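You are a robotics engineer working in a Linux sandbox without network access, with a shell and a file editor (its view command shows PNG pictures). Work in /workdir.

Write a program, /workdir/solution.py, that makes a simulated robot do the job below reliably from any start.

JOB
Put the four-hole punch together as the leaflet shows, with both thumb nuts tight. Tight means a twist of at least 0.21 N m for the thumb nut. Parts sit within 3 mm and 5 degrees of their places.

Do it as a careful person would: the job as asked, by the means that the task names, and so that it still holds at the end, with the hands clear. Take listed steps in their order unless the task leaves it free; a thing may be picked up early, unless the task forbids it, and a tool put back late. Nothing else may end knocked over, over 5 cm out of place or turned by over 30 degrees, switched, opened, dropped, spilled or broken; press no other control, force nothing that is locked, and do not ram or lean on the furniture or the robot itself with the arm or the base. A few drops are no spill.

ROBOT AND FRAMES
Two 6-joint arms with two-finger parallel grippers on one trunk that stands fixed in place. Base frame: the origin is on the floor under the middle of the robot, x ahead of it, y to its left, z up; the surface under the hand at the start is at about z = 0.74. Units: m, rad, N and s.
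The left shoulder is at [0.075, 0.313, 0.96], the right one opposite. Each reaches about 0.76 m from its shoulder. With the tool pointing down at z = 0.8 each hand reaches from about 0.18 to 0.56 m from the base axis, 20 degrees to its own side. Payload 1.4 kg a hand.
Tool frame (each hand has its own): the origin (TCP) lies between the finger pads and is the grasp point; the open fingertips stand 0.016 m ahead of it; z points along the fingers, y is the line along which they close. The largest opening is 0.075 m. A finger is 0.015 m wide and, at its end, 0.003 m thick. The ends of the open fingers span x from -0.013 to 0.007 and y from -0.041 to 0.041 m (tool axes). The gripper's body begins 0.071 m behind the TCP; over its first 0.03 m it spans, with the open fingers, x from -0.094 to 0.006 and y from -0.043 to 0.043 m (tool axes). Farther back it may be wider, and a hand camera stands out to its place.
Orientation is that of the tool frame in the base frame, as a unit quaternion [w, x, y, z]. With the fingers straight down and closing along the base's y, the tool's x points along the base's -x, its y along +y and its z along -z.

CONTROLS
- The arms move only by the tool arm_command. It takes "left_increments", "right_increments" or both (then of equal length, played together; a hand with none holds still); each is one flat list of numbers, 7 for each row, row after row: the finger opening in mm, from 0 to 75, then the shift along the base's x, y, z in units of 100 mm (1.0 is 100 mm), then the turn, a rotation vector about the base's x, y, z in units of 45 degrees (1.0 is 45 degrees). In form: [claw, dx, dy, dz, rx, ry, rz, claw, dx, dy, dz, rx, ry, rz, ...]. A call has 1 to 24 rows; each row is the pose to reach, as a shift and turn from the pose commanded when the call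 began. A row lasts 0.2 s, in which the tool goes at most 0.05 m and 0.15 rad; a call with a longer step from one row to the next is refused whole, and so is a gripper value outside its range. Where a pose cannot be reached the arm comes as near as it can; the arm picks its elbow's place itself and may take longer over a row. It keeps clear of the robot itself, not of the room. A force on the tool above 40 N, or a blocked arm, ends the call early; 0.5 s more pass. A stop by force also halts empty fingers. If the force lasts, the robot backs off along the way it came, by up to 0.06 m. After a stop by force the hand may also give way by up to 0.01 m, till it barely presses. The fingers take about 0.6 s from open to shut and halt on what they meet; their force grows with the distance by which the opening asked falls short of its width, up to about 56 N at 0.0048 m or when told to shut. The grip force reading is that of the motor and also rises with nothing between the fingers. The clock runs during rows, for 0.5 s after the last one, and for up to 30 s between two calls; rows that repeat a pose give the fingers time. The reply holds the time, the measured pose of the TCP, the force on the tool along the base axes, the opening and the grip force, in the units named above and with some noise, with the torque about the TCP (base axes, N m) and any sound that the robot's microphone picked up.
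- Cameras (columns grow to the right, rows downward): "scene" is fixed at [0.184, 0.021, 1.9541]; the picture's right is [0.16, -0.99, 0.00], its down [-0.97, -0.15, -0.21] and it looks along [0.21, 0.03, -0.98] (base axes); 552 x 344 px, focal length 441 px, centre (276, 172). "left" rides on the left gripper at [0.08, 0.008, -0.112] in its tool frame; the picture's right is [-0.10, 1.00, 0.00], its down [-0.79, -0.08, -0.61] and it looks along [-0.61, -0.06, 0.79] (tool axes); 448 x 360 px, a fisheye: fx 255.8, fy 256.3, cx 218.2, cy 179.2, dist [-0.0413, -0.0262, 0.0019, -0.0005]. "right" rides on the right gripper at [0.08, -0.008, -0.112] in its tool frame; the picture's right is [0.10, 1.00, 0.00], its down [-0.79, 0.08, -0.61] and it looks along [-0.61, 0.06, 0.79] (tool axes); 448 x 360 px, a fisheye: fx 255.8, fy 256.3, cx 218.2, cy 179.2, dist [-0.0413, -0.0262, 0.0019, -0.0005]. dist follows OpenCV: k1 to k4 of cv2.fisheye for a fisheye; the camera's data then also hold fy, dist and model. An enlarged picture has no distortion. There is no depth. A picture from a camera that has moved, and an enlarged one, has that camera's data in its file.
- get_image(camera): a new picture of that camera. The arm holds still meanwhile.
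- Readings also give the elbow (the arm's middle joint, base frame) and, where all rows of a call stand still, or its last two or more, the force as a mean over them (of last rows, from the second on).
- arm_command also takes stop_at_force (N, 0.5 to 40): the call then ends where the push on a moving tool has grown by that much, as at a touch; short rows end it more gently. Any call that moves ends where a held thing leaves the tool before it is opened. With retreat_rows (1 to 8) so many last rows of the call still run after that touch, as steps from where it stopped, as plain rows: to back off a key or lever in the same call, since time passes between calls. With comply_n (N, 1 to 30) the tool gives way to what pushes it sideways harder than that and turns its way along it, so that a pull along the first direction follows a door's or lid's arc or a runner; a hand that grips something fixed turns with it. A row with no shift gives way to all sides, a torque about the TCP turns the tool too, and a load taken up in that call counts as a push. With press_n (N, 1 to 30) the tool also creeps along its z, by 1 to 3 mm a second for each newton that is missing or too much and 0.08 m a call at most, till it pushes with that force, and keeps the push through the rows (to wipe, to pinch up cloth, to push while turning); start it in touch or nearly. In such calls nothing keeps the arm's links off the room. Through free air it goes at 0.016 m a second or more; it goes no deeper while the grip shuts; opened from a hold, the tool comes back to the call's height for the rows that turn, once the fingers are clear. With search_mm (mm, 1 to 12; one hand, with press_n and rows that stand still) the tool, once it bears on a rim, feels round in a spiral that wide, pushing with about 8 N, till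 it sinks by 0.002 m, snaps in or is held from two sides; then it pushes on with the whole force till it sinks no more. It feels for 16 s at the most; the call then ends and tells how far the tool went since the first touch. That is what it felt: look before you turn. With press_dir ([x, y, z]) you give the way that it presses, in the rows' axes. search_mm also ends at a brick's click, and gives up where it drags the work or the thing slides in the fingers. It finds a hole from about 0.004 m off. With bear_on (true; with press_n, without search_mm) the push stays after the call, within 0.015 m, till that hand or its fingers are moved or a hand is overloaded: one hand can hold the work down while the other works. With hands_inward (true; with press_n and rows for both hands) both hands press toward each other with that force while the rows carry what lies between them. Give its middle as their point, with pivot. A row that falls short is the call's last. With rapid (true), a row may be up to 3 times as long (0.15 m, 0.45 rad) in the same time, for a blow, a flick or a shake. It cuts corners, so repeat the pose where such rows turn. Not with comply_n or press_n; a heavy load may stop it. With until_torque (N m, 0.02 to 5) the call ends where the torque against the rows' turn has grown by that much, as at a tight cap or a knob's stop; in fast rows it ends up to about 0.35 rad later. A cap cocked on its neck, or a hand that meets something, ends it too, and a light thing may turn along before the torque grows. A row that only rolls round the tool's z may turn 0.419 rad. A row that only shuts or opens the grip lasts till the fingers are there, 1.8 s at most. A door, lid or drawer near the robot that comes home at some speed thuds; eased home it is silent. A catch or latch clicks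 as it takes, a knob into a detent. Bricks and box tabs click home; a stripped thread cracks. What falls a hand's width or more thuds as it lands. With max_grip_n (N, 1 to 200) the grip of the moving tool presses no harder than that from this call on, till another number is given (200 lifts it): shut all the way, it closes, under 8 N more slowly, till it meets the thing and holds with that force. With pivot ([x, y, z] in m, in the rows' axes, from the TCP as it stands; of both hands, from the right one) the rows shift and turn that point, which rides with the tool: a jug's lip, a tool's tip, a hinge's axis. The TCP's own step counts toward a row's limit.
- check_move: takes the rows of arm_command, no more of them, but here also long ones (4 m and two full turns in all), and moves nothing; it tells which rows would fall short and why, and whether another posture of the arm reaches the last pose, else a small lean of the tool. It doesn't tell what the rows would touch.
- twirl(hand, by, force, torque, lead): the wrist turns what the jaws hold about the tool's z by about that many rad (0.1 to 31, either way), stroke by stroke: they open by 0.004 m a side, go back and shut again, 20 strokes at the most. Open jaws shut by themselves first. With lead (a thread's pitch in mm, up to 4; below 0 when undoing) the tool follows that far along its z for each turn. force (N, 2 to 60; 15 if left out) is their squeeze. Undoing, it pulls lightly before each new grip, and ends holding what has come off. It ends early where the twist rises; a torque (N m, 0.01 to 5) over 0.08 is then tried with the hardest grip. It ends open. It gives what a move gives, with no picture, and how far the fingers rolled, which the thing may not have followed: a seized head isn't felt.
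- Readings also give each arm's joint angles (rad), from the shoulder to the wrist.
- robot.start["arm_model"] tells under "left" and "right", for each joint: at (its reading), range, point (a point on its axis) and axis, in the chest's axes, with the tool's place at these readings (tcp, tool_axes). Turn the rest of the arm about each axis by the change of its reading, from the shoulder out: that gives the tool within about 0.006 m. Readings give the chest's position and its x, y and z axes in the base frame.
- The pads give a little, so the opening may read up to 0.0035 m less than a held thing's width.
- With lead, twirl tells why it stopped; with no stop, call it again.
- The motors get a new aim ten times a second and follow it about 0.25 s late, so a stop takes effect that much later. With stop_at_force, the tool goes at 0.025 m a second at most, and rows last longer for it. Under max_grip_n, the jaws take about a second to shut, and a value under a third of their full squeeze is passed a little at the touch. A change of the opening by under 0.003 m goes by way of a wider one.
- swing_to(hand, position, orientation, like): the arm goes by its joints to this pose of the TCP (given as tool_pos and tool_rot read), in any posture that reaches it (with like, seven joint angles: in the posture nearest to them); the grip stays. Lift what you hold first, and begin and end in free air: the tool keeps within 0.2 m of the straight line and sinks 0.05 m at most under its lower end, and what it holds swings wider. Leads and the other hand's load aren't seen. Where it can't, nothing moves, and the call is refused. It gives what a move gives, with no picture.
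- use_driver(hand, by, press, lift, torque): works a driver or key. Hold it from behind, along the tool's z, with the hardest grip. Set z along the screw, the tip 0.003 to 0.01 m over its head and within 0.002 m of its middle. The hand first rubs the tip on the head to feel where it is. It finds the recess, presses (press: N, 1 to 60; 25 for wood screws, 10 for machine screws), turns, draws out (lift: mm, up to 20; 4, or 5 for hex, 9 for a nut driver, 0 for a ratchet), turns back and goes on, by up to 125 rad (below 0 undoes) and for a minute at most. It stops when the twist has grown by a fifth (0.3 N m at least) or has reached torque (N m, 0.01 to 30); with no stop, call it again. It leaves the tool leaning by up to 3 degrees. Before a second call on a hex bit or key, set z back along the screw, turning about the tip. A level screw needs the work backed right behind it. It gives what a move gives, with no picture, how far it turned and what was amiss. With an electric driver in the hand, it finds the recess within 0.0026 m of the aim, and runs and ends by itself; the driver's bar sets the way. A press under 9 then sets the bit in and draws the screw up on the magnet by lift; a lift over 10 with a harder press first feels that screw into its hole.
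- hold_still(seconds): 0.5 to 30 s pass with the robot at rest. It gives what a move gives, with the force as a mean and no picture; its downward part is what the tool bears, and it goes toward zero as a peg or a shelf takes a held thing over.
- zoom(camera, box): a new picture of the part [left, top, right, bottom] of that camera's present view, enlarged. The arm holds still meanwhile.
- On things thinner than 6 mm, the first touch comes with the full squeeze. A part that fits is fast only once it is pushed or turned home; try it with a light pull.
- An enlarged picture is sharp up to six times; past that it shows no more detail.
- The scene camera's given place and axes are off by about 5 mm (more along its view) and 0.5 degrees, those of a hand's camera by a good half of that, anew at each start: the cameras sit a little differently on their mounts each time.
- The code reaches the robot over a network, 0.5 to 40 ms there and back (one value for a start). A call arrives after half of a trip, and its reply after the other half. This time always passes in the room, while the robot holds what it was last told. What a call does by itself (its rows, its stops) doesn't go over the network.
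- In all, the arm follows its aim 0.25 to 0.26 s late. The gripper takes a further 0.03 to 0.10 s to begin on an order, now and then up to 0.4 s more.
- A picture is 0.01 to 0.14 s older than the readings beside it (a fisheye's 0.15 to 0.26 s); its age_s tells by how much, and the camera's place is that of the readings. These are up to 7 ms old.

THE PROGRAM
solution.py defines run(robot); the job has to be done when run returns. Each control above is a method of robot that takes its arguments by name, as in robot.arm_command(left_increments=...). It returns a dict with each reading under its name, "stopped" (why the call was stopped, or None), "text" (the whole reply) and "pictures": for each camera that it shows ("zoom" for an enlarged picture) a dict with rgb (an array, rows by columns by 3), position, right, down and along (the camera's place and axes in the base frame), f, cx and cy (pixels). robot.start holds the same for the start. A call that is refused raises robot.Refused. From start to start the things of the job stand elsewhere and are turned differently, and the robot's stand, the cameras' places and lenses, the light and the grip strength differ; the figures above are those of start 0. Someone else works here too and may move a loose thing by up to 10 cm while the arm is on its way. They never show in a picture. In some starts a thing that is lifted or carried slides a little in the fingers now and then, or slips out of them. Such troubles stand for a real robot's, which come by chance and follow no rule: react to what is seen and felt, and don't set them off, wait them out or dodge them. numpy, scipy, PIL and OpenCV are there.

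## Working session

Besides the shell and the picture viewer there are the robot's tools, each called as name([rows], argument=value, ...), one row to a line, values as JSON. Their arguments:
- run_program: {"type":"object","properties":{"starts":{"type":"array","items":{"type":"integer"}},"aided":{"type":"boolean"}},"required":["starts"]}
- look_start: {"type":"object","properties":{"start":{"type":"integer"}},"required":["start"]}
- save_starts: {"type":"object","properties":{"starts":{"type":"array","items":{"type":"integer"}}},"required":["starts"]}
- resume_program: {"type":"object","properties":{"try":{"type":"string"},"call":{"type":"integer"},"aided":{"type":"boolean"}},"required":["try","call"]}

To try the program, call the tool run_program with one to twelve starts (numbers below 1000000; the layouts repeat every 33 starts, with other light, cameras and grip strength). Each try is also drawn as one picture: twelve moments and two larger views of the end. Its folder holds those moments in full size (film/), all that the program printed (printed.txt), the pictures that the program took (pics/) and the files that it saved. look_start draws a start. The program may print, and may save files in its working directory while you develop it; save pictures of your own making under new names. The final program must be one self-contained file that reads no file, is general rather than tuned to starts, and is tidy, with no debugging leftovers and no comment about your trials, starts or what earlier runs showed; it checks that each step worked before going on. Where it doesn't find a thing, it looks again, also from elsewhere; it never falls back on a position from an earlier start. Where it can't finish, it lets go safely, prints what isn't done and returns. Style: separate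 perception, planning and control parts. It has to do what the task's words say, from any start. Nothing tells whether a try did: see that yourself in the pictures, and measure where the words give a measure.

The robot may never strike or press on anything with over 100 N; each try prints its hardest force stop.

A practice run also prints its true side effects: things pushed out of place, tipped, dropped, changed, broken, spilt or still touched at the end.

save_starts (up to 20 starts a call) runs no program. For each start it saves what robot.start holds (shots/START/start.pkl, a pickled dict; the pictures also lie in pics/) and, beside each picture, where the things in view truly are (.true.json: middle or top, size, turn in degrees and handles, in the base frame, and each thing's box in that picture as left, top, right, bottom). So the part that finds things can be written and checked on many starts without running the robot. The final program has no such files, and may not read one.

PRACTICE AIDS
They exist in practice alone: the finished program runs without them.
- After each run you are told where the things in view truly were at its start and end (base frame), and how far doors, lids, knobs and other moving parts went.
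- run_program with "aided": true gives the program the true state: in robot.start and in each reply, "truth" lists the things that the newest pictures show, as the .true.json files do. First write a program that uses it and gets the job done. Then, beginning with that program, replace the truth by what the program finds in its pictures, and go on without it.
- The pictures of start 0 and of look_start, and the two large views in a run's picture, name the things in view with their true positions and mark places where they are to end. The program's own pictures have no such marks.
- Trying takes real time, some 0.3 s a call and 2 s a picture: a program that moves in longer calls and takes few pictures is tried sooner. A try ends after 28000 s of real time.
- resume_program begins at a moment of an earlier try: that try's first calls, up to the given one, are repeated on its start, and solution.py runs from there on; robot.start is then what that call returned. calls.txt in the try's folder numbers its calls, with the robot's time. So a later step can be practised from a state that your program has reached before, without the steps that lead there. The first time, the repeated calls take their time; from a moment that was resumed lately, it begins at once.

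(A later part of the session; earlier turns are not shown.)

```bash
cd /workdir && cat src/a_geometry.py src/b_shapes.py
```

```text
"""Assemble the four-hole punch as its leaflet shows.

The program has five parts: geometry (poses, the arms' kinematics and the shapes
of all things), perception, planning, control, and the job itself.  Poses are
4 x 4 matrices in the base frame; lengths are in metres.
"""
import copy
import itertools
from dataclasses import dataclass, replace
from functools import cache, cached_property

import cv2
import numpy as np
from scipy import ndimage
from scipy.spatial.transform import Rotation

# =============================================================================
# Geometry
# =============================================================================

MM = 1e-3
TABLE = 0.74
UP = np.array([0.0, 0.0, 1.0])
FINGERS_DOWN = np.diag([-1.0, 1.0, -1.0])


def turn(vector):
    """Rotation matrices of rotation vectors."""
    vector = np.asarray(vector, float)
    matrices = Rotation.from_rotvec(vector.reshape(-1, 3)).as_matrix()
    return matrices.reshape(vector.shape[:-1] + (3, 3))


def turn_vector(matrix):
    """Rotation vectors of rotation matrices."""
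    vectors = Rotation.from_matrix(matrix[..., :3, :3].reshape(-1, 3, 3)).as_rotvec()
    return vectors.reshape(matrix.shape[:-2] + (3,))


def about(axis, angle):
    """Rotation matrices about the x (0), y (1) or z (2) axis."""
    angle = np.asarray(angle, float)
    i, j = (axis + 1) % 3, (axis + 2) % 3
    matrix = np.zeros(angle.shape + (3, 3))
    matrix[..., axis, axis] = 1
    matrix[..., i, i] = matrix[..., j, j] = np.cos(angle)
    matrix[..., j, i] = np.sin(angle)
    matrix[..., i, j] = -np.sin(angle)
    return matrix


def pose(rotation=np.eye(3), position=(0, 0, 0)):
    rotation, position = np.asarray(rotation), np.asarray(position)
    matrix = np.zeros(np.broadcast_shapes(rotation.shape[:-2], position.shape[:-1]) + (4, 4))
    matrix[..., :3, :3], matrix[..., :3, 3], matrix[..., 3, 3] = rotation, position, 1
    return matrix


def shift(vector):
    return pose(position=vector)


def rotate(rotation, vector):
    return (rotation[..., :3, :3] @ np.asarray(vector, float)[..., None])[..., 0]


def inverse(matrix):
    back = np.swapaxes(matrix[..., :3, :3], -1, -2)
    return pose(back, -rotate(back, matrix[..., :3, 3]))


def carry(matrix, points):
    """Points given in the frame of a pose, in the frame that the pose is given in."""
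    return np.asarray(points) @ matrix[:3, :3].T + matrix[:3, 3]


def twisted(matrix, twist):
    """The pose turned about its own origin by twist[:3] and shifted by twist[3:]."""
    return pose(turn(twist[..., :3]) @ matrix[..., :3, :3], matrix[..., :3, 3] + twist[..., 3:])


def twist_between(start, end):
    rotation = end[..., :3, :3] @ np.swapaxes(start[..., :3, :3], -1, -2)
    return np.concatenate([turn_vector(rotation), end[..., :3, 3] - start[..., :3, 3]], -1)


def raised(matrix, height):
    return shift(np.multiply.outer(height, UP)) @ matrix


def on_table(x, y, yaw):
    return pose(about(2, yaw), np.stack(np.broadcast_arrays(x, y, TABLE), -1))


def yaw_of(matrix):
    return np.arctan2(matrix[..., 1, 0], matrix[..., 0, 0])


def tool_rotation(yaw, pitch):
    """Fingers down and closing level; with a pitch their tips point toward the yaw."""
    return about(2, yaw) @ about(1, -np.asarray(pitch, float)) @ FINGERS_DOWN


def unit(vector):
    return vector / (np.linalg.norm(vector, axis=-1, keepdims=True) + 1e-12)


def rotation_onto(start, end):
    """The least rotation that takes one unit vector to another."""
    axis = np.cross(start, end)
    sine = np.linalg.norm(axis, axis=-1, keepdims=True)
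    axis = np.where(sine > 1e-9, unit(axis), [1.0, 0.0, 0.0])
    return turn(axis * np.arctan2(sine, np.sum(start * end, -1, keepdims=True)))


def angle_between(a, b):
    return np.arccos(np.clip(np.sum(unit(a) * unit(b), -1), -1, 1))


def wrap(angle):
    return (angle + np.pi) % (2 * np.pi) - np.pi


def grid(*axes):
    """All combinations of the values, one in each row."""
    return np.stack(np.meshgrid(*axes, indexing="ij"), -1).reshape(-1, len(axes))


class Kinematics:
    """Closed-form kinematics of one arm.

    A posture is (azimuth, shoulder, elbow, wrist pitch, wrist swing, roll), the
    same for both arms, with the elbow at zero when it is straight.
    """

    JOINTS = [0, 1, 3, 4, 5, 6]
    # An arm that is straighter than this shakes.
    LEAST_ELBOW = 0.32

    def __init__(self, model, chest):
        at, limits, points, axes = (np.array(model[key], float)[self.JOINTS]
                                    for key in ("at", "range", "point", "axis"))
        tool_axes = np.array(model["tool_axes"], float).T
        outward = unit(np.cross(axes[1], UP))
        links = np.diff(points, axis=0) @ np.array([outward, UP]).T
        self.shoulder = np.r_[points[0, :2], points[1, 2]] + chest
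        self.offset = links[0, 0]
        self.upper, self.fore = np.linalg.norm(links[1:3], axis=1)
        self.bend = at[1] + at[2] - np.arctan2(*links[2])
        pitch = at[1:4].sum()
        self.drop = links[3] @ [np.sin(pitch), np.cos(pitch)]
        wrist = points[3] + self.drop * (np.sin(pitch) * outward + np.cos(pitch) * UP)
        self.tool = tool_axes.T @ (np.array(model["tcp"]) - wrist)
        self.signs = np.sign([axes[0, 2], 1, 1, 1, axes[4] @ outward, -axes[5] @ tool_axes[:, 2]])
        self.zeros = np.array([0, 0, self.bend, 0, np.pi / 2, 0])
        self.low, self.high = np.sort((limits.T - self.zeros) * self.signs, axis=0)

    def readings(self, posture):
        """The seven joint angles as the robot counts them."""
        return np.insert(posture * self.signs + self.zeros, 2, 0.0)

    def allowed(self, posture):
        """The nearest posture that keeps the joints off their ends and the elbow bent."""
        short = np.maximum(self.LEAST_ELBOW - posture[..., 2:3], 0)
        return (posture + short * [0, -0.49, 1, -0.51, 0, 0]).clip(self.low + 0.005, self.high - 0.005)

    def forward(self, posture):
        azimuth, lean, elbow, wrist, swing, roll = np.moveaxis(posture, -1, 0)
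        pitch = lean + elbow + self.bend + wrist
        links = ((self.upper, lean), (self.fore, lean + elbow), (self.drop, pitch))
        out = self.offset + sum(length * np.sin(angle) for length, angle in links)
        up = sum(length * np.cos(angle) for length, angle in links)
        rotation = (about(2, azimuth) @ about(1, pitch - np.pi) @ about(0, swing)
                    @ about(2, roll) @ FINGERS_DOWN)
        centre = self.shoulder + np.stack([out * np.cos(azimuth), out * np.sin(azimuth), up], -1)
        return pose(rotation, centre + rotation @ self.tool)

    def jacobian(self, posture):
        """The tool's turn and shift for each radian of each joint, one joint in each row."""
        posture = posture[..., None, :]
        return twist_between(self.forward(posture), self.forward(posture + 1e-5 * np.eye(6))) / 1e-5

    def backward(self, tool):
        """The posture for a tool pose; beyond reach its elbow is straight."""
        x, y, z = np.moveaxis(tool[..., :3, 3] - tool[..., :3, :3] @ self.tool - self.shoulder, -1, 0)
        azimuth = np.arctan2(y, x)
        hand = about(2, -azimuth) @ tool[..., :3, :3] @ FINGERS_DOWN
        pitch = np.pi + np.arctan2(hand[..., 0, 2], hand[..., 2, 2])
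        swing = np.arcsin(np.clip(-hand[..., 1, 2], -1, 1))
        roll = np.arctan2(hand[..., 1, 0], hand[..., 1, 1])
        out = np.hypot(x, y) - self.offset - self.drop * np.sin(pitch)
        up = z - self.drop * np.cos(pitch)
        cosine = (out ** 2 + up ** 2 - self.upper ** 2 - self.fore ** 2) / (2 * self.upper * self.fore)
        elbow = np.arccos(np.clip(cosine, -1, 1))
        lean = np.arctan2(out, up) - np.arctan2(self.fore * np.sin(elbow),
                                                self.upper + self.fore * np.cos(elbow))
        return np.stack([azimuth, lean, elbow, pitch - lean - elbow - self.bend, swing, roll], -1)
from a_geometry import *  #DBG


class Shape:
    """A solid made of boxes and upright cylinders, with the rims of its holes and other lines.

    Boxes are (x0, x1, y0, y1, z0, z1), cylinders (x, y, z0, z1, radius), rims (x, y, z, radius),
    lines pairs of points and bevels (lower, upper) for each cylinder, all in millimetres.
    """

    def __init__(self, boxes=(), cylinders=(), rims=(), lines=(), bevels=0):
        self.boxes = np.reshape(boxes, (-1, 3, 2)) * MM
        self.cylinders = np.reshape(cylinders, (-1, 5)) * MM
        self.bevels = np.broadcast_to(bevels, (len(self.cylinders), 2)) * MM
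        self.rims = np.reshape(rims, (-1, 4)) * MM
        self.lines = np.reshape(lines, (-1, 2, 3)) * MM

    @classmethod
    def joined(cls, shapes, offsets):
        """One solid made of several, each shifted by its offset."""
        parts = [(shape.boxes + offset[:, None], shape.cylinders + np.r_[offset, offset[2], 0],
                  shape.rims + np.r_[offset, 0], shape.lines + offset, shape.bevels)
                 for shape, offset in zip(shapes, np.array(offsets, float))]
        return cls(*(np.concatenate(part) / MM for part in zip(*parts)))

    @staticmethod
    def _line(start, end):
        count = int(3 * np.sqrt(np.linalg.norm(end - start) / MM)) + 1
        points = start + np.outer((np.arange(count) + 0.5) / count, np.subtract(end, start))
        return points, np.tile(np.subtract(end, start) / count, (count, 1))

    @staticmethod
    def _circle(x, y, z, radius):
        count = int(np.clip(radius / MM * 5, 20, 48))
        angle = np.arange(count) * 2 * np.pi / count
        spoke = radius * np.c_[np.cos(angle), np.sin(angle), 0 * angle]
        return [x, y, z] + spoke, np.cross(UP, spoke) * 2 * np.pi / count

    @cached_property
    def _fixed_edges(self):
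        edges = [self._circle(*rim) for rim in self.rims] + [self._line(*line) for line in self.lines]
        for (x, y, bottom, top, radius), (lower, upper) in zip(self.cylinders, self.bevels):
            circles = {(bottom, radius - lower), (bottom + lower, radius), (top - upper, radius), (top, radius - upper)}
            edges += [self._circle(x, y, *circle) for circle in circles]
        for box in self.boxes:
            for a, b in itertools.combinations(grid(*box), 2):
                if np.count_nonzero(a != b) == 1:
                    edges.append(self._line(a, b))
        return edges

    def edges(self, eye):
        """Points on the edges seen from the eye, and the step along the edge at each."""
        edges = list(self._fixed_edges)
        for (x, y, bottom, top, radius), (lower, upper) in zip(self.cylinders, self.bevels):
            bearing = np.arctan2(eye[1] - y, eye[0] - x)
            spread = np.arccos(min(1, radius / np.hypot(eye[0] - x, eye[1] - y)))
            for angle in (bearing - spread, bearing + spread):
                side = np.array([x + radius * np.cos(angle), y + radius * np.sin(angle), 0])
                edges.append(self._line(side + (bottom + lower) * UP, side + (top - upper) * UP))
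        points, steps = (np.vstack(part) for part in zip(*edges))
        seen = ~self.hides(points, eye)
        return points[seen], steps[seen]

    def hides(self, points, eye, margin=-0.15 * MM):
        """Which points lie behind the solid, grown by the margin, as seen from the eye."""
        ray = eye - points
        ray = np.where(np.abs(ray) < 1e-9, 1e-9, ray)
        hidden = np.zeros(len(points), bool)
        for box in self.boxes:
            a, b = (box[:, 0] - margin - points) / ray, (box[:, 1] + margin - points) / ray
            enter, leave = np.minimum(a, b).max(1), np.maximum(a, b).min(1)
            hidden |= (leave > np.maximum(enter, 0)) & (enter < 1)
        square = ray[:, 0] ** 2 + ray[:, 1] ** 2
        for x, y, bottom, top, radius in self.cylinders:
            dx, dy = points[:, 0] - x, points[:, 1] - y
            middle = -(dx * ray[:, 0] + dy * ray[:, 1]) / square
            reach = middle ** 2 - (dx ** 2 + dy ** 2 - (radius + margin) ** 2) / square
            half = np.sqrt(np.maximum(reach, 0))
            a, b = (bottom - margin - points[:, 2]) / ray[:, 2], (top + margin - points[:, 2]) / ray[:, 2]
            enter = np.maximum(middle - half, np.minimum(a, b))
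            leave = np.minimum(middle + half, np.maximum(a, b))
            hidden |= (reach > 0) & (leave > np.maximum(enter, 0)) & (enter < 1)
        return hidden

    @cached_property
    def pieces(self):
        """The corner points of each convex piece; tall boxes come in slices."""
        pieces = []
        for x, y, (bottom, top) in self.boxes:
            levels = np.linspace(bottom, top, 2 + int((top - bottom) / (25 * MM)))
            pieces += [grid(x, y, pair) for pair in zip(levels, levels[1:])]
        return pieces + [np.vstack([self._circle(x, y, z, radius)[0] for z in (bottom, top)])
                         for x, y, bottom, top, radius in self.cylinders]

    @cached_property
    def corners(self):
        return np.vstack(self.pieces)

    @cached_property
    def skin(self):
        """Points all over the surface, a good centimetre apart."""
        points = []
        for box in self.boxes:
            block = grid(*[np.linspace(low, high, 2 + int((high - low) / (13 * MM))) for low, high in box])
            points.append(block[np.isclose(block[..., None], box).any((1, 2))])
        for x, y, bottom, top, radius in self.cylinders:
            points += [self._circle(x, y, z, radius)[0][::3]
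                       for z in np.linspace(bottom, top, 2 + int((top - bottom) / (13 * MM)))]
        return np.vstack(points)

    @cached_property
    def bounds(self):
        return grid(*zip(self.corners.min(0), self.corners.max(0)))

    @cached_property
    def middle(self):
        return self.bounds.mean(0)

    @cached_property
    def height(self):
        return self.corners[:, 2].max()


# What a pixel can show.
HIDDEN, BARE, BLUE, YELLOW, RED, WOOD, STEEL, BLACK = range(8)


@dataclass(frozen=True, eq=False)
class Kind:
    """A sort of thing: its shape, the materials it may show, and how it is held.

    The fingers close on the width, with their tips at the grip height above its lower face.
    """

    name: str
    shape: Shape
    materials: tuple
    count: int = 1
    width: float = 0.0
    grip: float = 0.0
    reversible: bool = False
    weight: float = 0.0

    @property
    def small(self):
        return not len(self.shape.boxes)


# The frame of a bar lies under the middle of its row of holes, with x along the row.
HOLES = (-120, -40, 40, 120)
STUDS = (-158, 158)
BASE = Kind("base", Shape([(-180, 180, -58, 32, 0, 18)], [(x, 0, 18, 66, 3.95) for x in STUDS],
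                          [(x, 0, 18, 5.3) for x in HOLES]), (BLUE,), 1, 90 * MM)
BED = Kind("paper bed", Shape([(-172, 172, -36, 22, 0, 10), (-140, 140, 14.3, 22, 10, 18.5)], (),
                              [(x, 0, 10, 9.85) for x in HOLES] + [(x, 0, 10, 4.8) for x in STUDS]),
           (YELLOW, WOOD), 1, 58 * MM, 2.5 * MM, weight=2.0)
GUIDE = Kind("guide bar", Shape([(-172, 172, -13, 13, 0, 16)], (),
                                [(x, 0, 16, 9) for x in HOLES] + [(x, 0, 13, 3.3) for x in HOLES]
                                + [(x, 0, 16, 4.8) for x in STUDS]),
             (STEEL, BLACK, BLUE), 1, 26 * MM, 3 * MM, True, weight=3.0)
HANDLE = Kind("handle bar", Shape([(-138, 138, -15.5, 15.5, 0, 20)]), (RED, WOOD), 1, 31 * MM, 3 * MM, True,
              weight=1.5)

# The frame of a small part lies in the middle of its lower face, with z along its axis.
DIE = Kind("die", Shape((), [(0, 0, 0, 7, 5), (0, 0, 7, 17, 9.1)], [(0, 0, 0, 3.15), (0, 0, 17, 3.15)],
                        bevels=[(0.8, 0), (0.6, 0.6)]), (STEEL, BLACK), 4, 18 * MM, 10 * MM)
COLLAR = Kind("collar", Shape((), [(0, 0, 0, 12, 11)], [(0, 0, 0, 5.1), (0, 0, 12, 5.1)], bevels=0.4),
              (BLACK, STEEL), 2, 22 * MM, 3 * MM, True)
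NUT = Kind("thumb nut", Shape((), [(0, 0, 0, 4, 8), (0, 0, 4, 13, 14)], [(0, 0, 0, 4.2), (0, 0, 13, 4.2)],
                              bevels=[(0, 0), (0, 0.6)]), (YELLOW, WOOD, BLACK), 2, 28 * MM, 4 * MM)
SPRING = Kind("spring", Shape((), [(0, 0, 0, 26, 7.4)], bevels=0.4), (YELLOW, WOOD, BLACK), 4, 15 * MM, 11 * MM, True)
PIN = Kind("pin", Shape((), [(0, 0, 0, 37, 3), (0, 0, 37, 49, 7.9)], bevels=[(0.9, 0), (0, 1.3)]),
           (BLACK, STEEL), 4, 16 * MM, 39 * MM)
BARS = (BASE, BED, GUIDE, HANDLE)
SMALL_PARTS = (DIE, COLLAR, NUT, SPRING, PIN)

# What else stands on the table.
SLOTS = (-50, 0, 50, 100)
PLATE = (-125, 125, -45, 45, 0, 5)
DIE_RACK = Kind("die rack", Shape([PLATE, (-75, 125, -41, -6.5, 5, 13)], [(x, 25, 5, 22, 3.5) for x in SLOTS],
                                  [(x, -24, 13, 5.3) for x in SLOTS]), (WOOD,))
PIN_RACK = Kind("pin rack", Shape([PLATE, (-75, 125, -17, 17, 5, 27)], (), [(x, 0, 27, 3.4) for x in SLOTS]),
                (WOOD,))
LEAFLET = Kind("leaflet", Shape([(0, 3, -210, 210, 0, 297)], lines=(
    [((0, -200, z), (0, 200, z)) for z in (94, 186)] + [((0, y, 94), (0, y, 280)) for y in (-100.5, 0, 100.5)]
    + [((0, -194, z), (0, -60, z)) for z in (28, 62)] + [((0, y, 28), (0, y, 62)) for y in (-194, -60)])),
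    (BLUE, YELLOW, RED, WOOD, STEEL, BLACK))
LEAFLET_LEAN = pose(about(1, 0.51))
TRUNK = Kind("robot", Shape([(-200, 167, -437, 437, 56, 122)], [(60, y, 122, 280, 55) for y in (-300, 300)]),
             (BLUE, STEEL, BLACK))


@dataclass(eq=False)
class Thing:
    """Something at a place; once it is seated it belongs to the punch."""

    kind: Kind
    place: np.ndarray
    seated: bool = False

    @property
    def shape(self):
        return self.kind.shape

    @property
    def middle(self):
        return carry(self.place, self.shape.middle)

    @property
    def bulk(self):
        """The middle of a bar, or of the thick piece of a small part."""
        return carry(self.place, self.shape.cylinders[-1, 2:4].mean() * UP) if self.kind.small else self.middle

    @property
    def bounds(self):
        return carry(self.place, self.shape.bounds)

    @property
    def corners(self):
        return carry(self.place, self.shape.corners)

    @property
    def pieces(self):
        return [carry(self.place, piece) for piece in self.shape.pieces]

    @property
    def tilt(self):
        return angle_between(self.place[:3, 2], UP)

    def hides(self, points, eye, margin=0.8 * MM):
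        back = inverse(self.place)
        return self.shape.hides(carry(back, points), carry(back, eye), margin)

    def contains(self, points, margin):
        return self.hides(points, points + 1e-6, margin)

    def fills(self, point):
        """Whether a point lies inside one of the thing's boxes."""
        local, boxes = carry(inverse(self.place), point), self.shape.boxes
        return ((boxes[..., 0] < local) & (local < boxes[..., 1])).all(1).any()

    def floors_under(self, point, sunk):
        """The heights of the flat tops that lie under or over a point, and of floors sunk into the holes there."""
        local, boxes, rims = carry(inverse(self.place), point), self.shape.boxes, self.shape.rims
        inside = ((boxes[:, :2, 0] < local[:2]) & (local[:2] < boxes[:, :2, 1])).all(1)
        tops = list(boxes[inside, 2, 1])
        if tops and sunk and (np.linalg.norm(rims[:, :2] - local[:2], axis=1) < 9 * MM).any():
            tops.append(max(tops) - sunk)
        return [carry(self.place, [*local[:2], top])[2] for top in tops]


def as_one(things):
    """Things that are all turned alike, as one thing in the frame of the first."""
    first = things[0]
    offsets = [carry(inverse(first.place), thing.place[:3, 3]) for thing in things]
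    return Thing(replace(first.kind, shape=Shape.joined([thing.shape for thing in things], offsets)), first.place)


class Gripper:
    """The hand's shape in the tool frame."""

    # Sections of a finger from its tip back: z, x of the far edge, x of the near edge, thickness.
    SECTIONS = np.array([(16, -7, 6, 2.8), (0, -19, 6.5, 5.5), (-10, -28, 7, 7.5), (-25, -45, 7, 14),
                         (-40, -70, 7, 21), (-50, -96, 7, 25), (-62, -96, 7, 26)]) * MM
    BODY = Shape([(-96, 7, -46, 46, -84, -60), (-92, -60, -16, 16, -115, -85), (-15, 85, -5, 5, -128, -117)],
                 [(-44, 0, -190, -85, 31)])
    CAMERA = Shape([(-14, 14, -14, 14, -24, 0)])

    @classmethod
    def finger_pieces(cls, opening):
        pieces = []
        for side in (-1, 1):
            rings = [grid([far, near], side * (opening / 2 + np.array([0, thickness])), [z])
                     for z, far, near, thickness in cls.SECTIONS]
            pieces += [np.vstack(pair) for pair in zip(rings, rings[1:])]
        return pieces

    @classmethod
    def finger_skin(cls, opening):
        points = []
        for z in np.array([16, 13, 10, 6, 2, -3, -9, -16, -24, -32, -41, -50]) * MM:
            far, near, thickness = (np.interp(-z, -cls.SECTIONS[:, 0], cls.SECTIONS[:, i]) for i in (1, 2, 3))
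            across = np.linspace(far, near, 4 + int((near - far) / (16 * MM)))
            points.append(grid(across, np.outer([-1, 1], [opening / 2, opening / 2 + thickness]).ravel(), [z]))
        return np.vstack(points)

    @classmethod
    def body_skin(cls, mount):
        return np.vstack([cls.BODY.skin, carry(mount, cls.CAMERA.skin)])

    @staticmethod
    def finger_outline(opening):
        """The edges of both fingers that stand out in the hand's camera."""
        corners = np.array([(-45, 0, -35), (-6.5, 0, 16), (5.5, 0, 16), (5.5, 2.5, 16), (6, 7, -10), (6.5, 15, -29)])
        chains = [(corners + [0, opening / MM / 2, 0]) * [1, side, 1] for side in (-1, 1)]
        return Shape(lines=[line for chain in chains for line in zip(chain, chain[1:])])
```

```bash
cd /workdir && cat src/f_plan.py src/g_arm.py
```

```text
from e_scene import *  #DBG


# =============================================================================
# Planning: room for the hand, grasps, moves and routes
# =============================================================================

OPEN = 75 * MM
HOVER = 45 * MM
HAND_OUTLINE = np.vstack([Gripper.finger_skin(OPEN)[::3], Gripper.BODY.skin[::5], Gripper.BODY.pieces[0]])


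def trunk_gap(read):
    """How far the open hand stays in front of the trunk at each tool pose, as the robot reckons it."""
    flat = read.reshape(-1, 4, 4)
    gaps = np.full(len(flat), 1.0)
    near = np.flatnonzero(flat[:, 0, 3] < 0.4)
    x, y, z = np.moveaxis(flat[near, :3, :3] @ HAND_OUTLINE.T + flat[near, :3, 3:], 1, 0)
    (_, front), (_, side), (bottom, top) = TRUNK.shape.boxes[0]
    level = (np.abs(y) < side + 12 * MM) & (z > TABLE + bottom - 12 * MM) & (z < TABLE + top + 12 * MM)
    gaps[near] = np.where(level, x - front, 1.0).min(1)
    return gaps.reshape(read.shape[:-2])


def strain(model, tools):
    """A cost for how near each tool pose takes the arm to its limits, and the hand to the trunk."""
    kinematics, posture = model.kinematics, model.posture(tools)
    spare = np.minimum(posture - kinematics.low, kinematics.high - posture) - 0.03
    spare[..., 2] = np.minimum(spare[..., 2], (posture[..., 2] - kinematics.LEAST_ELBOW + 0.04) / 3)
    costs = np.where((spare > 0).all(-1), (0.1 / np.maximum(spare, 0.004)).sum(-1) ** 1.5 / 3, np.inf)
    return costs + np.interp(trunk_gap(kinematics.forward(posture)) / MM, [4, 12, 22], [20, 4, 0], left=np.inf)


def ill_luck(model, tools):
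    """A cost for tool poses that are like those at which this arm has failed."""
    costs = np.zeros(len(tools))
    for failed in model.failures:
        twists = twist_between(failed, tools) / np.repeat([0.5, 30 * MM], 3)
        costs += 5 * np.exp(-np.square(twists).sum(1))
    return costs


def rate(model, relief, tools, kind):
    """The cost of gripping or letting go of a part at each tool pose; infinite where that can't be done."""
    flat = tools.reshape(-1, 4, 4)
    costs = np.full(len(flat), np.inf)
    some = np.flatnonzero(flat[:, 2, 2] < -0.15)
    if len(some):
        costs[some] = strain(model, flat[some]) + 0.3 * strain(model, raised(flat[some], HOVER))
    some = np.flatnonzero(np.isfinite(costs))
    for first in range(0, len(some), 300):
        batch = some[first:first + 300]
        room = relief.room(model, flat[batch], kind.width + 4 * MM)
        costs[batch] += np.interp(room / MM, [0, 2, 4, 6, 10], [12, 4, 1.5, 0.6, 0], left=np.inf)
        costs[batch] += 6 * relief.blocks_view(model, flat[batch], HOVER) + ill_luck(model, flat[batch])
    return costs.reshape(tools.shape[:-2])


def awkwardness(tools, ratings, kind):
    """A cost for fitting a part with a leaning hand, and for having little room to turn a nut."""
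    lean = angle_between(tools[..., :3, 2], -UP)
    if kind is not NUT:
        return (lean / 0.3) ** 2
    share = np.isfinite(ratings).mean(1, keepdims=True)
    return np.where(lean < 0.3, (lean / 0.1) ** 2 + 40 * (0.55 - share).clip(0), np.inf)


def opening_for(model, relief, tool, kind):
    """An opening that shares the room at a tool pose between the fingers' insides and outsides."""
    return min(OPEN, kind.width + 5 * MM + max(0, relief.room(model, tool[None], kind.width + 4 * MM)[0]))


@cache
def symmetries(kind):
    """The motions that leave a part looking the same."""
    middle = shift(kind.shape.middle)
    if not kind.small:
        return middle @ pose(about(2, np.pi * np.arange(1 + kind.reversible))) @ inverse(middle)
    spins = pose(about(2, np.radians(np.arange(0, 360, 12))))
    flip = middle @ pose(about(0, np.pi)) @ inverse(middle)
    return np.concatenate([spins, flip @ spins]) if kind.reversible else spins


SLANT_STEP = np.radians(7.5)


@cache
def grasps(kind):
    """Tool poses in a part's frame, in the order of their slant about the closing line, and a cost for each."""
    count = 7 if not kind.small else 12 if kind.reversible else 24
    poses, costs = [], []
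    offsets = [0] if kind.small else np.array([0, -15, 15, -30, 30]) * MM
    for yaw, offset in itertools.product([0] if kind.small else [0, np.pi], offsets):
        for slant in np.arange(-count, count + 1) * SLANT_STEP:
            rotation = tool_rotation(yaw, slant)
            sine, cosine = abs(np.sin(slant)), abs(np.cos(slant))
            pad = 16 * MM - (5.5 - 6.5 * cosine) / sine * MM if kind.small and sine > 0.75 else 9 * MM
            corners = (np.array([(-7 * MM, 0, 16 * MM - pad), (6 * MM, 0, 16 * MM - pad)]) @ rotation.T)[:, 2]
            upright = abs(slant) < np.pi / 2 + 0.01
            height = kind.grip - corners.min() if upright else kind.shape.height - 2.5 * MM - corners.max()
            poses.append(pose(rotation, [offset, kind.shape.middle[1], height]) @ shift([0, 0, -pad]))
            costs.append(min(slant ** 2, 1.5) + (offset / (12 * MM)) ** 2)
    return np.array(poses), np.array(costs)


@dataclass
class Station:
    """A pose at which a part is taken up or put down, and by how much it may lean when let go."""

    place: np.ndarray
    slack: float = 0.0
    final: bool = False


@dataclass
class Move:
    """One arm takes a part up at a tool pose and brings it to a station."""

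    model: ArmModel
    tool: np.ndarray
    station: Station
    cost: float


@dataclass
class Stroke:
    """One arm draws a part along with its fingertips, from a tool pose and by a way."""

    model: ArmModel
    tool: np.ndarray
    way: np.ndarray
    cost: float


class Planner:
    """Finds the cheapest way to bring a part to one of its places, by way of the table if need be."""

    RELAY_COST = 5.0

    def __init__(self, models, thing, others, bare):
        self.models, self.thing, self.kind = models, thing, thing.kind
        self.relief = Relief(others)
        self.bare = bare
        self.grasps, self.grasp_costs = grasps(self.kind)
        self._ratings = {}

    def tools(self, station):
        return station.place @ symmetries(self.kind)[:, None] @ self.grasps

    def ratings(self, station):
        """The cost for each arm, symmetry and grasp at a station."""
        key = station.place.tobytes()
        if key not in self._ratings:
            tools = self.tools(station)
            self._ratings[key] = np.array([rate(model, self.relief, tools, self.kind) for model in self.models])
            if station.final:
                self._ratings[key] = 2 * self._ratings[key] + awkwardness(tools, self._ratings[key], self.kind)
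        return self._ratings[key]

    def taking(self, station):
        return self.ratings(station).min(1) + self.grasp_costs

    def leaving(self, station):
        costs = self.ratings(station).min(1)
        steps = np.arange(-int(station.slack / SLANT_STEP), int(station.slack / SLANT_STEP) + 1)
        return ndimage.grey_erosion(costs, structure=-2.0 * steps[None] ** 2, mode="nearest")

    def free_spots(self, radius, most):
        """Well spread points on the bare table, around the middle, with that much free room."""
        chart = self.relief.chart
        taken = (self.relief.layers[0].reshape(chart.shape) > TABLE + MM) | ~self.bare
        room = cv2.distanceTransform(np.uint8(~taken), cv2.DIST_L2, 3).ravel() * chart.cell
        cells = np.flatnonzero(room > radius)
        points = chart.point(cells)
        merit = np.minimum(room[cells], radius + 30 * MM) - 0.12 * np.linalg.norm(points - [0.35, 0], axis=1)
        spots = []
        while len(spots) < most and np.isfinite(merit).any():
            spots.append(points[merit.argmax()])
            merit[np.linalg.norm(points - spots[-1], axis=1) < 70 * MM] = -np.inf
        return spots

    def standing_relays(self):
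        slack = {PIN: 0, SPRING: SLANT_STEP}.get(self.kind, 2 * SLANT_STEP)
        return [Station(on_table(*spot, 0), slack + 1e-6) for spot in self.free_spots(35 * MM, 24)]

    def lying_relays(self):
        lean = pose(about(1, np.radians(82 if self.kind is PIN else 90))) @ shift(-self.kind.shape.middle)
        lean = raised(lean, -carry(lean, self.kind.shape.corners)[:, 2].min())
        return [Station(on_table(*spot, yaw) @ lean, 3 * SLANT_STEP + 1e-6)
                for spot in self.free_spots(55 * MM, 6) for yaw in np.arange(6) * np.pi / 3]

    def bar_relays(self):
        places = on_table(*grid(np.arange(0.24, 0.6, 0.015), np.arange(-0.3, 0.31, 0.03),
                                np.radians(np.arange(0, 180 if self.kind.reversible else 360, 15))).T)
        skin = self.kind.shape.skin[self.kind.shape.skin[:, 2] == 0]
        places = places[self.relief.depths(places, skin)[4] < MM]
        ends = self.relief.chart.pixels(rotate(places[:, None], self.kind.shape.bounds) + places[:, None, :3, 3])
        ends = np.clip(ends.round().astype(int), 0, np.array(self.bare.shape[::-1]) - 1)
        places = places[self.bare[ends[..., 1], ends[..., 0]].all(1)]
        return [Station(place) for place in places[::1 + len(places) // 120]]

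    def cheapest(self, goals, relays):
        start = Station(self.thing.place)
        stations = relays + goals
        taking = np.array([self.taking(station) for station in [start] + relays])
        leaving = np.array([self.leaving(station) for station in stations])
        moves = (taking[:, None] + leaving[None]).min((2, 3))
        to_go = np.r_[np.full(len(relays), np.inf), np.zeros(len(goals))]
        for _ in range(3):
            to_go[:len(relays)] = (moves[1:] + to_go).min(1) + self.RELAY_COST * (3 if self.kind is PIN else 1)
        best = (moves[0] + to_go).argmin()
        arm, grasp = np.unravel_index((taking[0] + leaving[best]).argmin(), leaving[best].shape)
        tool = self.tools(start)[self.ratings(start)[arm, :, grasp].argmin(), grasp]
        return Move(self.models[arm], tool, stations[best], moves[0, best] + to_go[best])

    def first_move(self, goals):
        """The first move on the cheapest way to a goal; None if there is no way."""
        relays = []
        move = self.cheapest(goals, relays)
        for more, tolerable in self.relay_choices():
            if move.cost > tolerable and np.isfinite(self.taking(Station(self.thing.place))).any():
                relays += more()
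                move = self.cheapest(goals, relays)
        return move if np.isfinite(move.cost) else None

    def relay_choices(self):
        """Ways to put the part down in between, each with the cost from which it is worth a thought."""
        return ((self.standing_relays, 12), (self.lying_relays, 40)) if self.kind.small else ((self.bar_relays, 14),)

    def way_out(self, model, held):
        """The handiest station on the table for a part that is held at a pose in the tool frame."""
        for more, _ in self.relay_choices():
            stations = more()
            costs = [setting_down(model, self.relief, held, station)[0] + 0.1 * rank * self.kind.small
                     for rank, station in enumerate(stations)]
            if np.isfinite(costs).any():
                return stations[np.argmin(costs)]
        return None

    def rakes(self, yaw):
        """Tool poses from which the shut fingertips draw the part away from a yaw, and a cost for each.

        The tips either reach behind the part, or dip into its top.
        """
        middle, corners, ahead = self.thing.middle, self.thing.corners, about(2, yaw)[:, 0]
        pitches, rolls = np.radians(grid(np.arange(0, 61, 5), [-90, -70, -45, 0, 45, 70, 90])).T
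        rotations = tool_rotation(yaw, pitches) @ about(2, rolls)
        fingers = rotate(rotations[:, None], Gripper.finger_skin(0))
        tips = fingers[np.arange(len(fingers)), fingers[..., 2].argmin(1)]
        top = np.r_[middle[:2], corners[:, 2].max()]
        sunk = min(9 * MM, np.ptp(corners[:, 2]) - 3.5 * MM)
        beyond = ((corners - middle) @ ahead).max() + 5 * MM + sunk * np.tan(pitches)
        points = np.vstack([top - sunk * UP + np.outer(beyond, ahead) - tips, top - 3 * MM * UP + 2 * MM * ahead - tips])
        return pose(np.concatenate([rotations] * 2), points), np.r_[pitches, pitches + 8]

    def raking(self):
        """A stroke that draws a part which no grasp reaches to a better place."""
        strokes = []
        for yaw, model in itertools.product(np.radians(np.arange(0, 360, 10)), self.models):
            way = -45 * MM * about(2, yaw)[:, 0]
            after = Station(shift(way) @ self.thing.place)
            tools, costs = self.rakes(yaw)
            costs = costs + strain(model, tools) + strain(model, shift(way) @ tools) + ill_luck(model, tools)
            if np.isinf(costs.min()) or self.relief.depths(after.place[None], self.kind.shape.skin)[0, 0] > 3 * MM:
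                continue
            for part in (0, 0.5, 1):
                costs[self.relief.room(model, shift(part * way) @ tools, 0) < 2 * MM] = np.inf
            if np.isfinite(costs.min()):
                strokes.append(Stroke(model, tools[costs.argmin()], way, costs.min() + min(self.taking(after).min(), 60)))
        return min(strokes, key=lambda stroke: stroke.cost, default=None)


def setting_down(model, relief, held, station):
    """The cost and the best tool pose for putting a part, held at a pose in the tool frame, down at a station."""
    steps = np.arange(-int(station.slack / 0.04), int(station.slack / 0.04) + 1) * 0.04
    hinge = unit(held.place[1, :3])
    leans = pose(turn(np.outer(steps, hinge)))
    places = station.place @ symmetries(held.kind)[:, None] @ leans
    lowest = (places[..., 2, :3] @ held.shape.corners.T).min(-1) + places[..., 2, 3]
    places = raised(places, carry(station.place, held.shape.corners)[:, 2].min() - lowest)
    tools = places @ inverse(held.place)
    costs = rate(model, relief, raised(tools, 5 * MM), held.kind) + 2 * (steps / SLANT_STEP) ** 2
    return costs.min(), tools.reshape(-1, 4, 4)[costs.argmin()]


def roomiest(model, relief, tools, load):
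    """Of some tool poses, the first that has the most room for the arm, the hand and its load."""
    hand = relief.room(model, tools, load.kind.width)
    touching = relief.depths(raised(tools @ load.place, 8 * MM), load.shape.skin)[2] > 0
    costs = np.minimum(strain(model, tools), 50) + 100 * touching + 100 * (hand < 0) + 300 * (6 * MM - hand).clip(0)
    return tools[(costs + 0.5 * np.arange(len(tools))).argmin()]


def spun(tool, point, angles):
    """A pose turned about the upright through a point."""
    return shift(point) @ pose(about(2, angles)) @ shift(-point) @ tool


def widest_stroke(model, relief, tool, point, opening):
    """The first and last angle of the longest clockwise turn that the hand can make about a point."""
    angles = np.radians(np.arange(360, -360, -5))
    tools = spun(tool, point, angles)
    runs, count = ndimage.label((strain(model, tools) < 4) & (relief.room(model, tools, opening) >= 0))
    if not count:
        return 0.0, 0.0
    return angles[runs == 1 + np.bincount(runs)[1:].argmax()][[0, -1]]


def lookout(model, relief, now, part, across, seen_from):
    """The cost and the best tool pose for a look at a part: from a new side, and if it can be, across the punch."""
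    standoff = 55 * MM + part.shape.height / 2 if part.kind.small else 0.13
    rotations = tool_rotation(*grid(np.radians(np.arange(0, 360, 10)), np.radians([-10, 0, 10, 20, 30, 40])).T)
    tools = pose(rotations, part.middle) @ shift([0, 0, -standoff])
    rays = unit(part.middle - (tools @ model.mount)[:, :3, 3])
    costs = strain(model, tools) + 0.7 * np.abs(model.posture(tools) - model.posture(now)).max(1)
    costs += (2 if part.kind.small else 6) * (1 - np.abs(rays @ across))
    for eye in seen_from:
        costs += 100 * (0.5 - angle_between(rays, part.middle - eye)).clip(0)
    costs[relief.room(model, tools, OPEN) < 10 * MM] = np.inf
    return costs.min(), tools[costs.argmin()]


def route(model, relief, start, end, points):
    """A dense path that takes the points, given in the tool frame, up over everything and down again."""
    first, last = model.kinematics.allowed(model.posture(np.array([start, end])))
    parts = np.linspace(0, 1, 50)[:, None]
    middle = (first + last) / 2
    tucked = np.r_[middle[0], 0.55, 1.25, 0.9, 0, middle[5]]
    options = []
    for pull in (0, 0.5, 1):
        path = model.from_posture(first + parts * (last - first) + pull * np.sin(np.pi * parts) * (tucked - middle))
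        lowest = (path[:, 2, :3] @ points.T).min(1) + path[:, 2, 3]
        need = np.maximum(relief.depths(path, points)[-1] + 22 * MM, TABLE + 70 * MM - lowest).clip(0)
        lift = ndimage.uniform_filter1d(ndimage.maximum_filter1d(need, 15), 9)
        path = raised(path, lift)
        options.append((lift.max() + 0.04 * pull + 0.02 * np.isinf(strain(model, path)).sum(), len(options), path))
    path = min(options)[2]
    return np.concatenate([line(start, path[0]), path, line(path[-1], end)])


def line(start, end):
    return twisted(start, np.linspace(0, 1, 11)[1:, None] * twist_between(start, end))
from f_plan import *  #DBG


# =============================================================================
# Control: one arm
# =============================================================================

class Setback(Exception):
    """Something went wrong that another try may put right."""


class Stopped(Setback):
    """The robot ended a move early."""


def picture_pose(picture):
    """The pose of a picture's camera as the robot gives it."""
    left, _, right = np.linalg.svd(np.array([picture["right"], picture["down"], picture["along"]], float).T)
    return pose(left @ right, picture["position"])


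class Arm:
    """Moves one arm by true poses, and takes pictures with its camera."""

    ROW_SHIFT, ROW_TURN, ROWS = 45 * MM, 0.13, 24
    DITHER = np.array([0.6, 0.7, -0.8, 1.0, 0.8, 0.8])
    FULL_GRIP = 200
    SLACK = np.array([0.0055, 0.0065, 0.0065, 0.008, 0.008, 0.006])
    STIFFNESS = np.array([80.0, 80.0, 80.0, 10.0, 10.0, 10.0])

    def __init__(self, robot, side):
        self.robot, self.side = robot, side
        self.reply = robot.start
        self.lens = robot.start["pictures"][side]
        self.kinematics = Kinematics(robot.start["arm_model"][side], robot.start["chest position"])
        self.given_mount = inverse(self.read) @ picture_pose(self.lens)
        self.model = ArmModel(self.kinematics, self.given_mount)
        self.outward = np.sign(self.kinematics.shoulder[1])
        self.rest = pose(tool_rotation(1.45 * self.outward, 0), [0.1, 0.6 * self.outward, 1.0])
        self.aim, self.goal, self.grip = self.read, self.tool, OPEN
        self.burden, self.trim, self.adrift = 0.0, np.zeros(6), False

    def reading(self, name):
        return self.reply[f"{self.side}_{name}"]

    @property
    def read(self):
        rotation = Rotation.from_quat(self.reading("tool_rot"), scalar_first=True)
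        return pose(rotation.as_matrix(), self.reading("tool_pos"))

    @property
    def tool(self):
        return self.model.true(self.read)

    @property
    def opening(self):
        return self.reading("gripper_width")

    # -- moving ---------------------------------------------------------------

    def aims(self, tools, push=np.zeros(3), extra=0.0):
        """What to command so that the soft joints stand at true tool poses and exert a push.

        The extra is added to the joints' angles.
        """
        postures = self.model.posture(tools)
        torques = self.kinematics.jacobian(postures)[..., 3:] @ (push + self.burden * UP)[..., None]
        postures = postures + torques[..., 0] / self.STIFFNESS + self.trim + extra
        return self.kinematics.forward(self.kinematics.allowed(postures))

    def call(self, control, **arguments):
        try:
            self.reply = control(**arguments)
        except self.robot.Refused as refusal:
            raise Setback(f"the {self.side} arm's move was refused: {refusal}") from refusal
        short = "out of reach" in self.reply["text"]
        if short or self.reply["stopped"]:
            self.aim, self.goal, self.adrift = self.read, self.tool, self.adrift or short
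            raise Stopped(f"the {self.side} arm was stopped: {self.reply['stopped'] or 'a pose is out of reach'}")

    def play(self, aims, goal, grip=None, **options):
        """Run rows through aims that lead to a true pose."""
        self.grip = self.grip if grip is None else grip
        for first in range(0, len(aims), self.ROWS):
            chunk = np.asarray(aims[first:first + self.ROWS])
            twists = twist_between(self.aim, chunk)
            rows = np.c_[np.full(len(chunk), self.grip / MM), twists[:, 3:] * 10, twists[:, :3] * 4 / np.pi]
            self.call(self.robot.arm_command, **{f"{self.side}_increments": rows.ravel().tolist()}, **options)
            self.aim = chunk[-1]
        self.goal = goal

    def swing(self, goal):
        """Go by the joints to a true pose; this also tells the robot afresh where the aim is."""
        aim = self.aims(goal)
        quaternion = Rotation.from_matrix(aim[:3, :3]).as_quat(scalar_first=True)
        self.call(self.robot.swing_to, hand=self.side, position=aim[:3, 3].tolist(), orientation=quaternion.tolist(),
                  like=self.kinematics.readings(self.kinematics.backward(aim)).tolist())
        self.aim, self.goal, self.adrift = aim, goal, False

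    def paced(self, path, speed):
        """Rows along a dense path of aims that start and end gently."""
        path = np.concatenate([self.aim[None], path])
        twists = twist_between(path[:-1], path[1:])
        step = min(self.ROW_SHIFT, 0.2 * speed)
        cost = np.maximum(np.linalg.norm(twists[:, 3:], axis=1) / step,
                          np.linalg.norm(twists[:, :3], axis=1) / self.ROW_TURN)
        way = np.r_[0, np.cumsum(cost + 1e-9)]
        pace = np.ones(int(np.ceil(way[-1])) + 1)
        pace[[0, -1]] = 0.5
        marks = np.cumsum(pace) / pace.sum() * way[-1]
        index = np.clip(np.searchsorted(way, marks) - 1, 0, len(twists) - 1)
        part = (marks - way[index]) / (way[index + 1] - way[index])
        return twisted(path[index], twists[index] * part[:, None])

    def follow(self, path, speed=0.15, grip=None, settle=False, press=0.0, **options):
        """Move along a dense path of true poses, pressing down with a force, and come to rest.

        To settle, every joint is rocked ever less about its aim, so that friction leaves it there.
        """
        rocking = 0.015 * np.repeat((-1.0) ** np.arange(8) * np.linspace(1, 0.25, 8), 2) if settle else [0.0]
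        rest = self.aims(path[-1], -press * UP, np.outer(np.r_[rocking, 0.0], self.DITHER))
        self.play(np.concatenate([self.paced(self.aims(path, -press * UP), speed), rest]), path[-1], grip, **options)

    def glide(self, goal, speed=0.08, **options):
        """Move straight to a true pose."""
        self.follow(line(self.goal, goal), speed, **options)

    def rise(self, height, speed=0.08, **options):
        self.glide(raised(self.goal, height), speed, **options)

    def trace(self, tools, pushes=np.zeros(3), **options):
        """Go through true poses, one in each row, aiming ahead by what the joints' friction keeps back."""
        postures = self.kinematics.allowed(self.model.posture(np.concatenate([self.goal[None], tools])))
        lead = self.SLACK * np.clip(np.gradient(postures, axis=0)[1:] / 5e-4, -1, 1)
        aims = self.aims(tools, pushes, lead)
        self.play(np.concatenate([aims, aims[-1:]]), tools[-1], **options)

    def land(self, goal, speed=0.04, press=0.0):
        """Move straight and closely to a true pose nearby, ending with a push."""
        twist = twist_between(self.goal, goal)
        rows = 2 + int(max(np.linalg.norm(twist[3:]) / (0.2 * speed), np.linalg.norm(twist[:3]) / 0.05))
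        parts = np.arange(1, rows + 1)[:, None] / rows
        self.trace(twisted(self.goal, parts * twist), -press * parts ** 3 * UP)

    def travel(self, goal, relief, load=None, **options):
        """Go over everything on the table to a true pose; the load is a part at its pose in the tool frame."""
        points = [Gripper.finger_skin(OPEN), Gripper.body_skin(self.model.mount)]
        if load:
            points.append(carry(load.place, load.shape.skin))
        path = route(self.model, relief, self.goal, goal, np.vstack(points))
        self.follow(path, 0.17 if load else 0.22, **options)
        lag = self.kinematics.backward(self.aim) - self.kinematics.backward(self.read)
        if self.adrift or np.abs(lag).max() > 0.12:
            log('DESYNC', twist_between(self.aim, self.read) * 1e3, self.kinematics.backward(self.aim), self.kinematics.backward(self.read))  #DBG
            self.swing(goal)

    def park(self, relief):
        if np.linalg.norm(self.goal[:3, 3] - self.rest[:3, 3]) > 0.08:
            self.travel(self.rest, relief)

    def pause(self, seconds=0.5):
        self.reply = self.robot.hold_still(seconds=seconds)

    def set_grip(self, grip, **options):
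        self.play([self.aim], self.goal, grip, **options)

    def balance(self):
        """Make up for what a load still draws the settled joints off their aim."""
        miss = self.kinematics.allowed(self.model.posture(self.goal)) - self.kinematics.backward(self.read)
        log('balance', miss * 1e3, 'weight', self.burden + miss[1:4] * self.STIFFNESS[1:4] / self.kinematics.jacobian(self.model.posture(self.goal))[1:4, 5])  #DBG
        self.trim = self.trim + miss.clip(-0.05, 0.05)

    def feel(self, touch, pivot, radius, press, drag, swing=0.0, rows=47):
        """Rub a held part on its seat in a widening spiral, so that it drops in.

        The tool pose of the first touch is given; the part also swings about the upright through the pivot.
        The push leans ahead by the drag that the rubbing is expected to meet.
        """
        row = np.arange(rows)
        size = np.clip(np.minimum((row + 1) / (rows - 4), (rows - 2 - row) / 3), 0, 1)
        shifts = radius * size[:, None] * about(2, row * 2 * np.pi / 9)[..., 0]
        turns = shift(pivot) @ pose(about(2, swing * size * np.sin(row * 2 * np.pi / 5.6))) @ shift(-pivot)
        drags = drag * unit(np.gradient(shifts, axis=0)) * (size > 0)[:, None]
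        self.trace(shift(shifts) @ turns @ touch, drags - press * UP)

    def wiggle(self, goal, size, press, rows=0):
        """Move slowly down to a true pose, to and fro in ever new directions, so that a sliding part doesn't catch."""
        twist = twist_between(self.goal, goal)
        rows = max(rows, 4 + int(np.linalg.norm(twist[3:]) / (1.3 * MM)))
        row = np.arange(1, rows + 1)
        sizes = size * np.sin(row * 2 * np.pi / 5) * (row < rows - 1)
        shifts = sizes[:, None] * about(2, 0.15 * row - goal[2, 3] / (6 * MM))[..., 0]
        parts = np.minimum(row * 1.3 * MM / np.linalg.norm(twist[3:]), 1)
        self.trace(shift(shifts) @ twisted(self.goal, parts[:, None] * twist), -press * UP)

    def release(self, opening):
        """Take all strain off the joints where they stand, and open the fingers."""
        self.burden, self.trim = 0.0, np.zeros(6)
        self.glide(self.tool, 0.05)
        self.set_grip(opening, max_grip_n=self.FULL_GRIP)

    # -- looking --------------------------------------------------------------

    def zoom(self, box):
        return self.robot.zoom(camera=self.side, box=[float(edge) for edge in box])["pictures"]["zoom"]

    def shoot(self, boxes):
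        pictures = [self.zoom(box) for box in boxes]
        read = picture_pose(pictures[-1]) @ inverse(self.given_mount)
        if np.abs(self.kinematics.backward(self.aim) - self.kinematics.backward(read) - self.trim).max() > 0.03: log('LAG', (self.kinematics.backward(self.aim) - self.kinematics.backward(read)) * 1e3, 'elbow %.2f' % self.kinematics.backward(self.aim)[2])  #DBG
        return Shot(self.model, self.kinematics.backward(read), self.opening, pictures)

    def box_around(self, point, width):
        """The square of the fisheye picture that takes in so wide a field around a point."""
        x, y, z = carry(inverse(self.tool @ self.model.mount), point)
        angle = min(np.arctan2(np.hypot(x, y), z), 1.2)
        bent = angle * np.polyval(np.r_[self.lens["dist"][::-1], 1], angle ** 2)
        middle = np.array([self.lens["cx"], self.lens["cy"]]) + self.lens["f"] * bent * unit(np.array([x, y]))
        size = np.array(np.shape(self.lens["rgb"])[1::-1])
        half = np.clip(self.lens["f"] * np.arctan2(width / 2, np.linalg.norm([x, y, z])), 38, 140)
        middle = np.clip(middle, half, size - half)
        return np.r_[middle - half, middle + half]

    def look(self, point, width):
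        return self.shoot([self.box_around(point, width)])

    def pose_at(self, bearing, radius, height, yaw, pitch):
        """A tool pose given from the shoulder, with angles counted toward the arm's own side."""
        x, y, _ = self.kinematics.shoulder + radius * about(2, self.outward * bearing)[:, 0]
        return pose(tool_rotation(self.outward * (bearing + yaw), pitch), [x, y, height])
```

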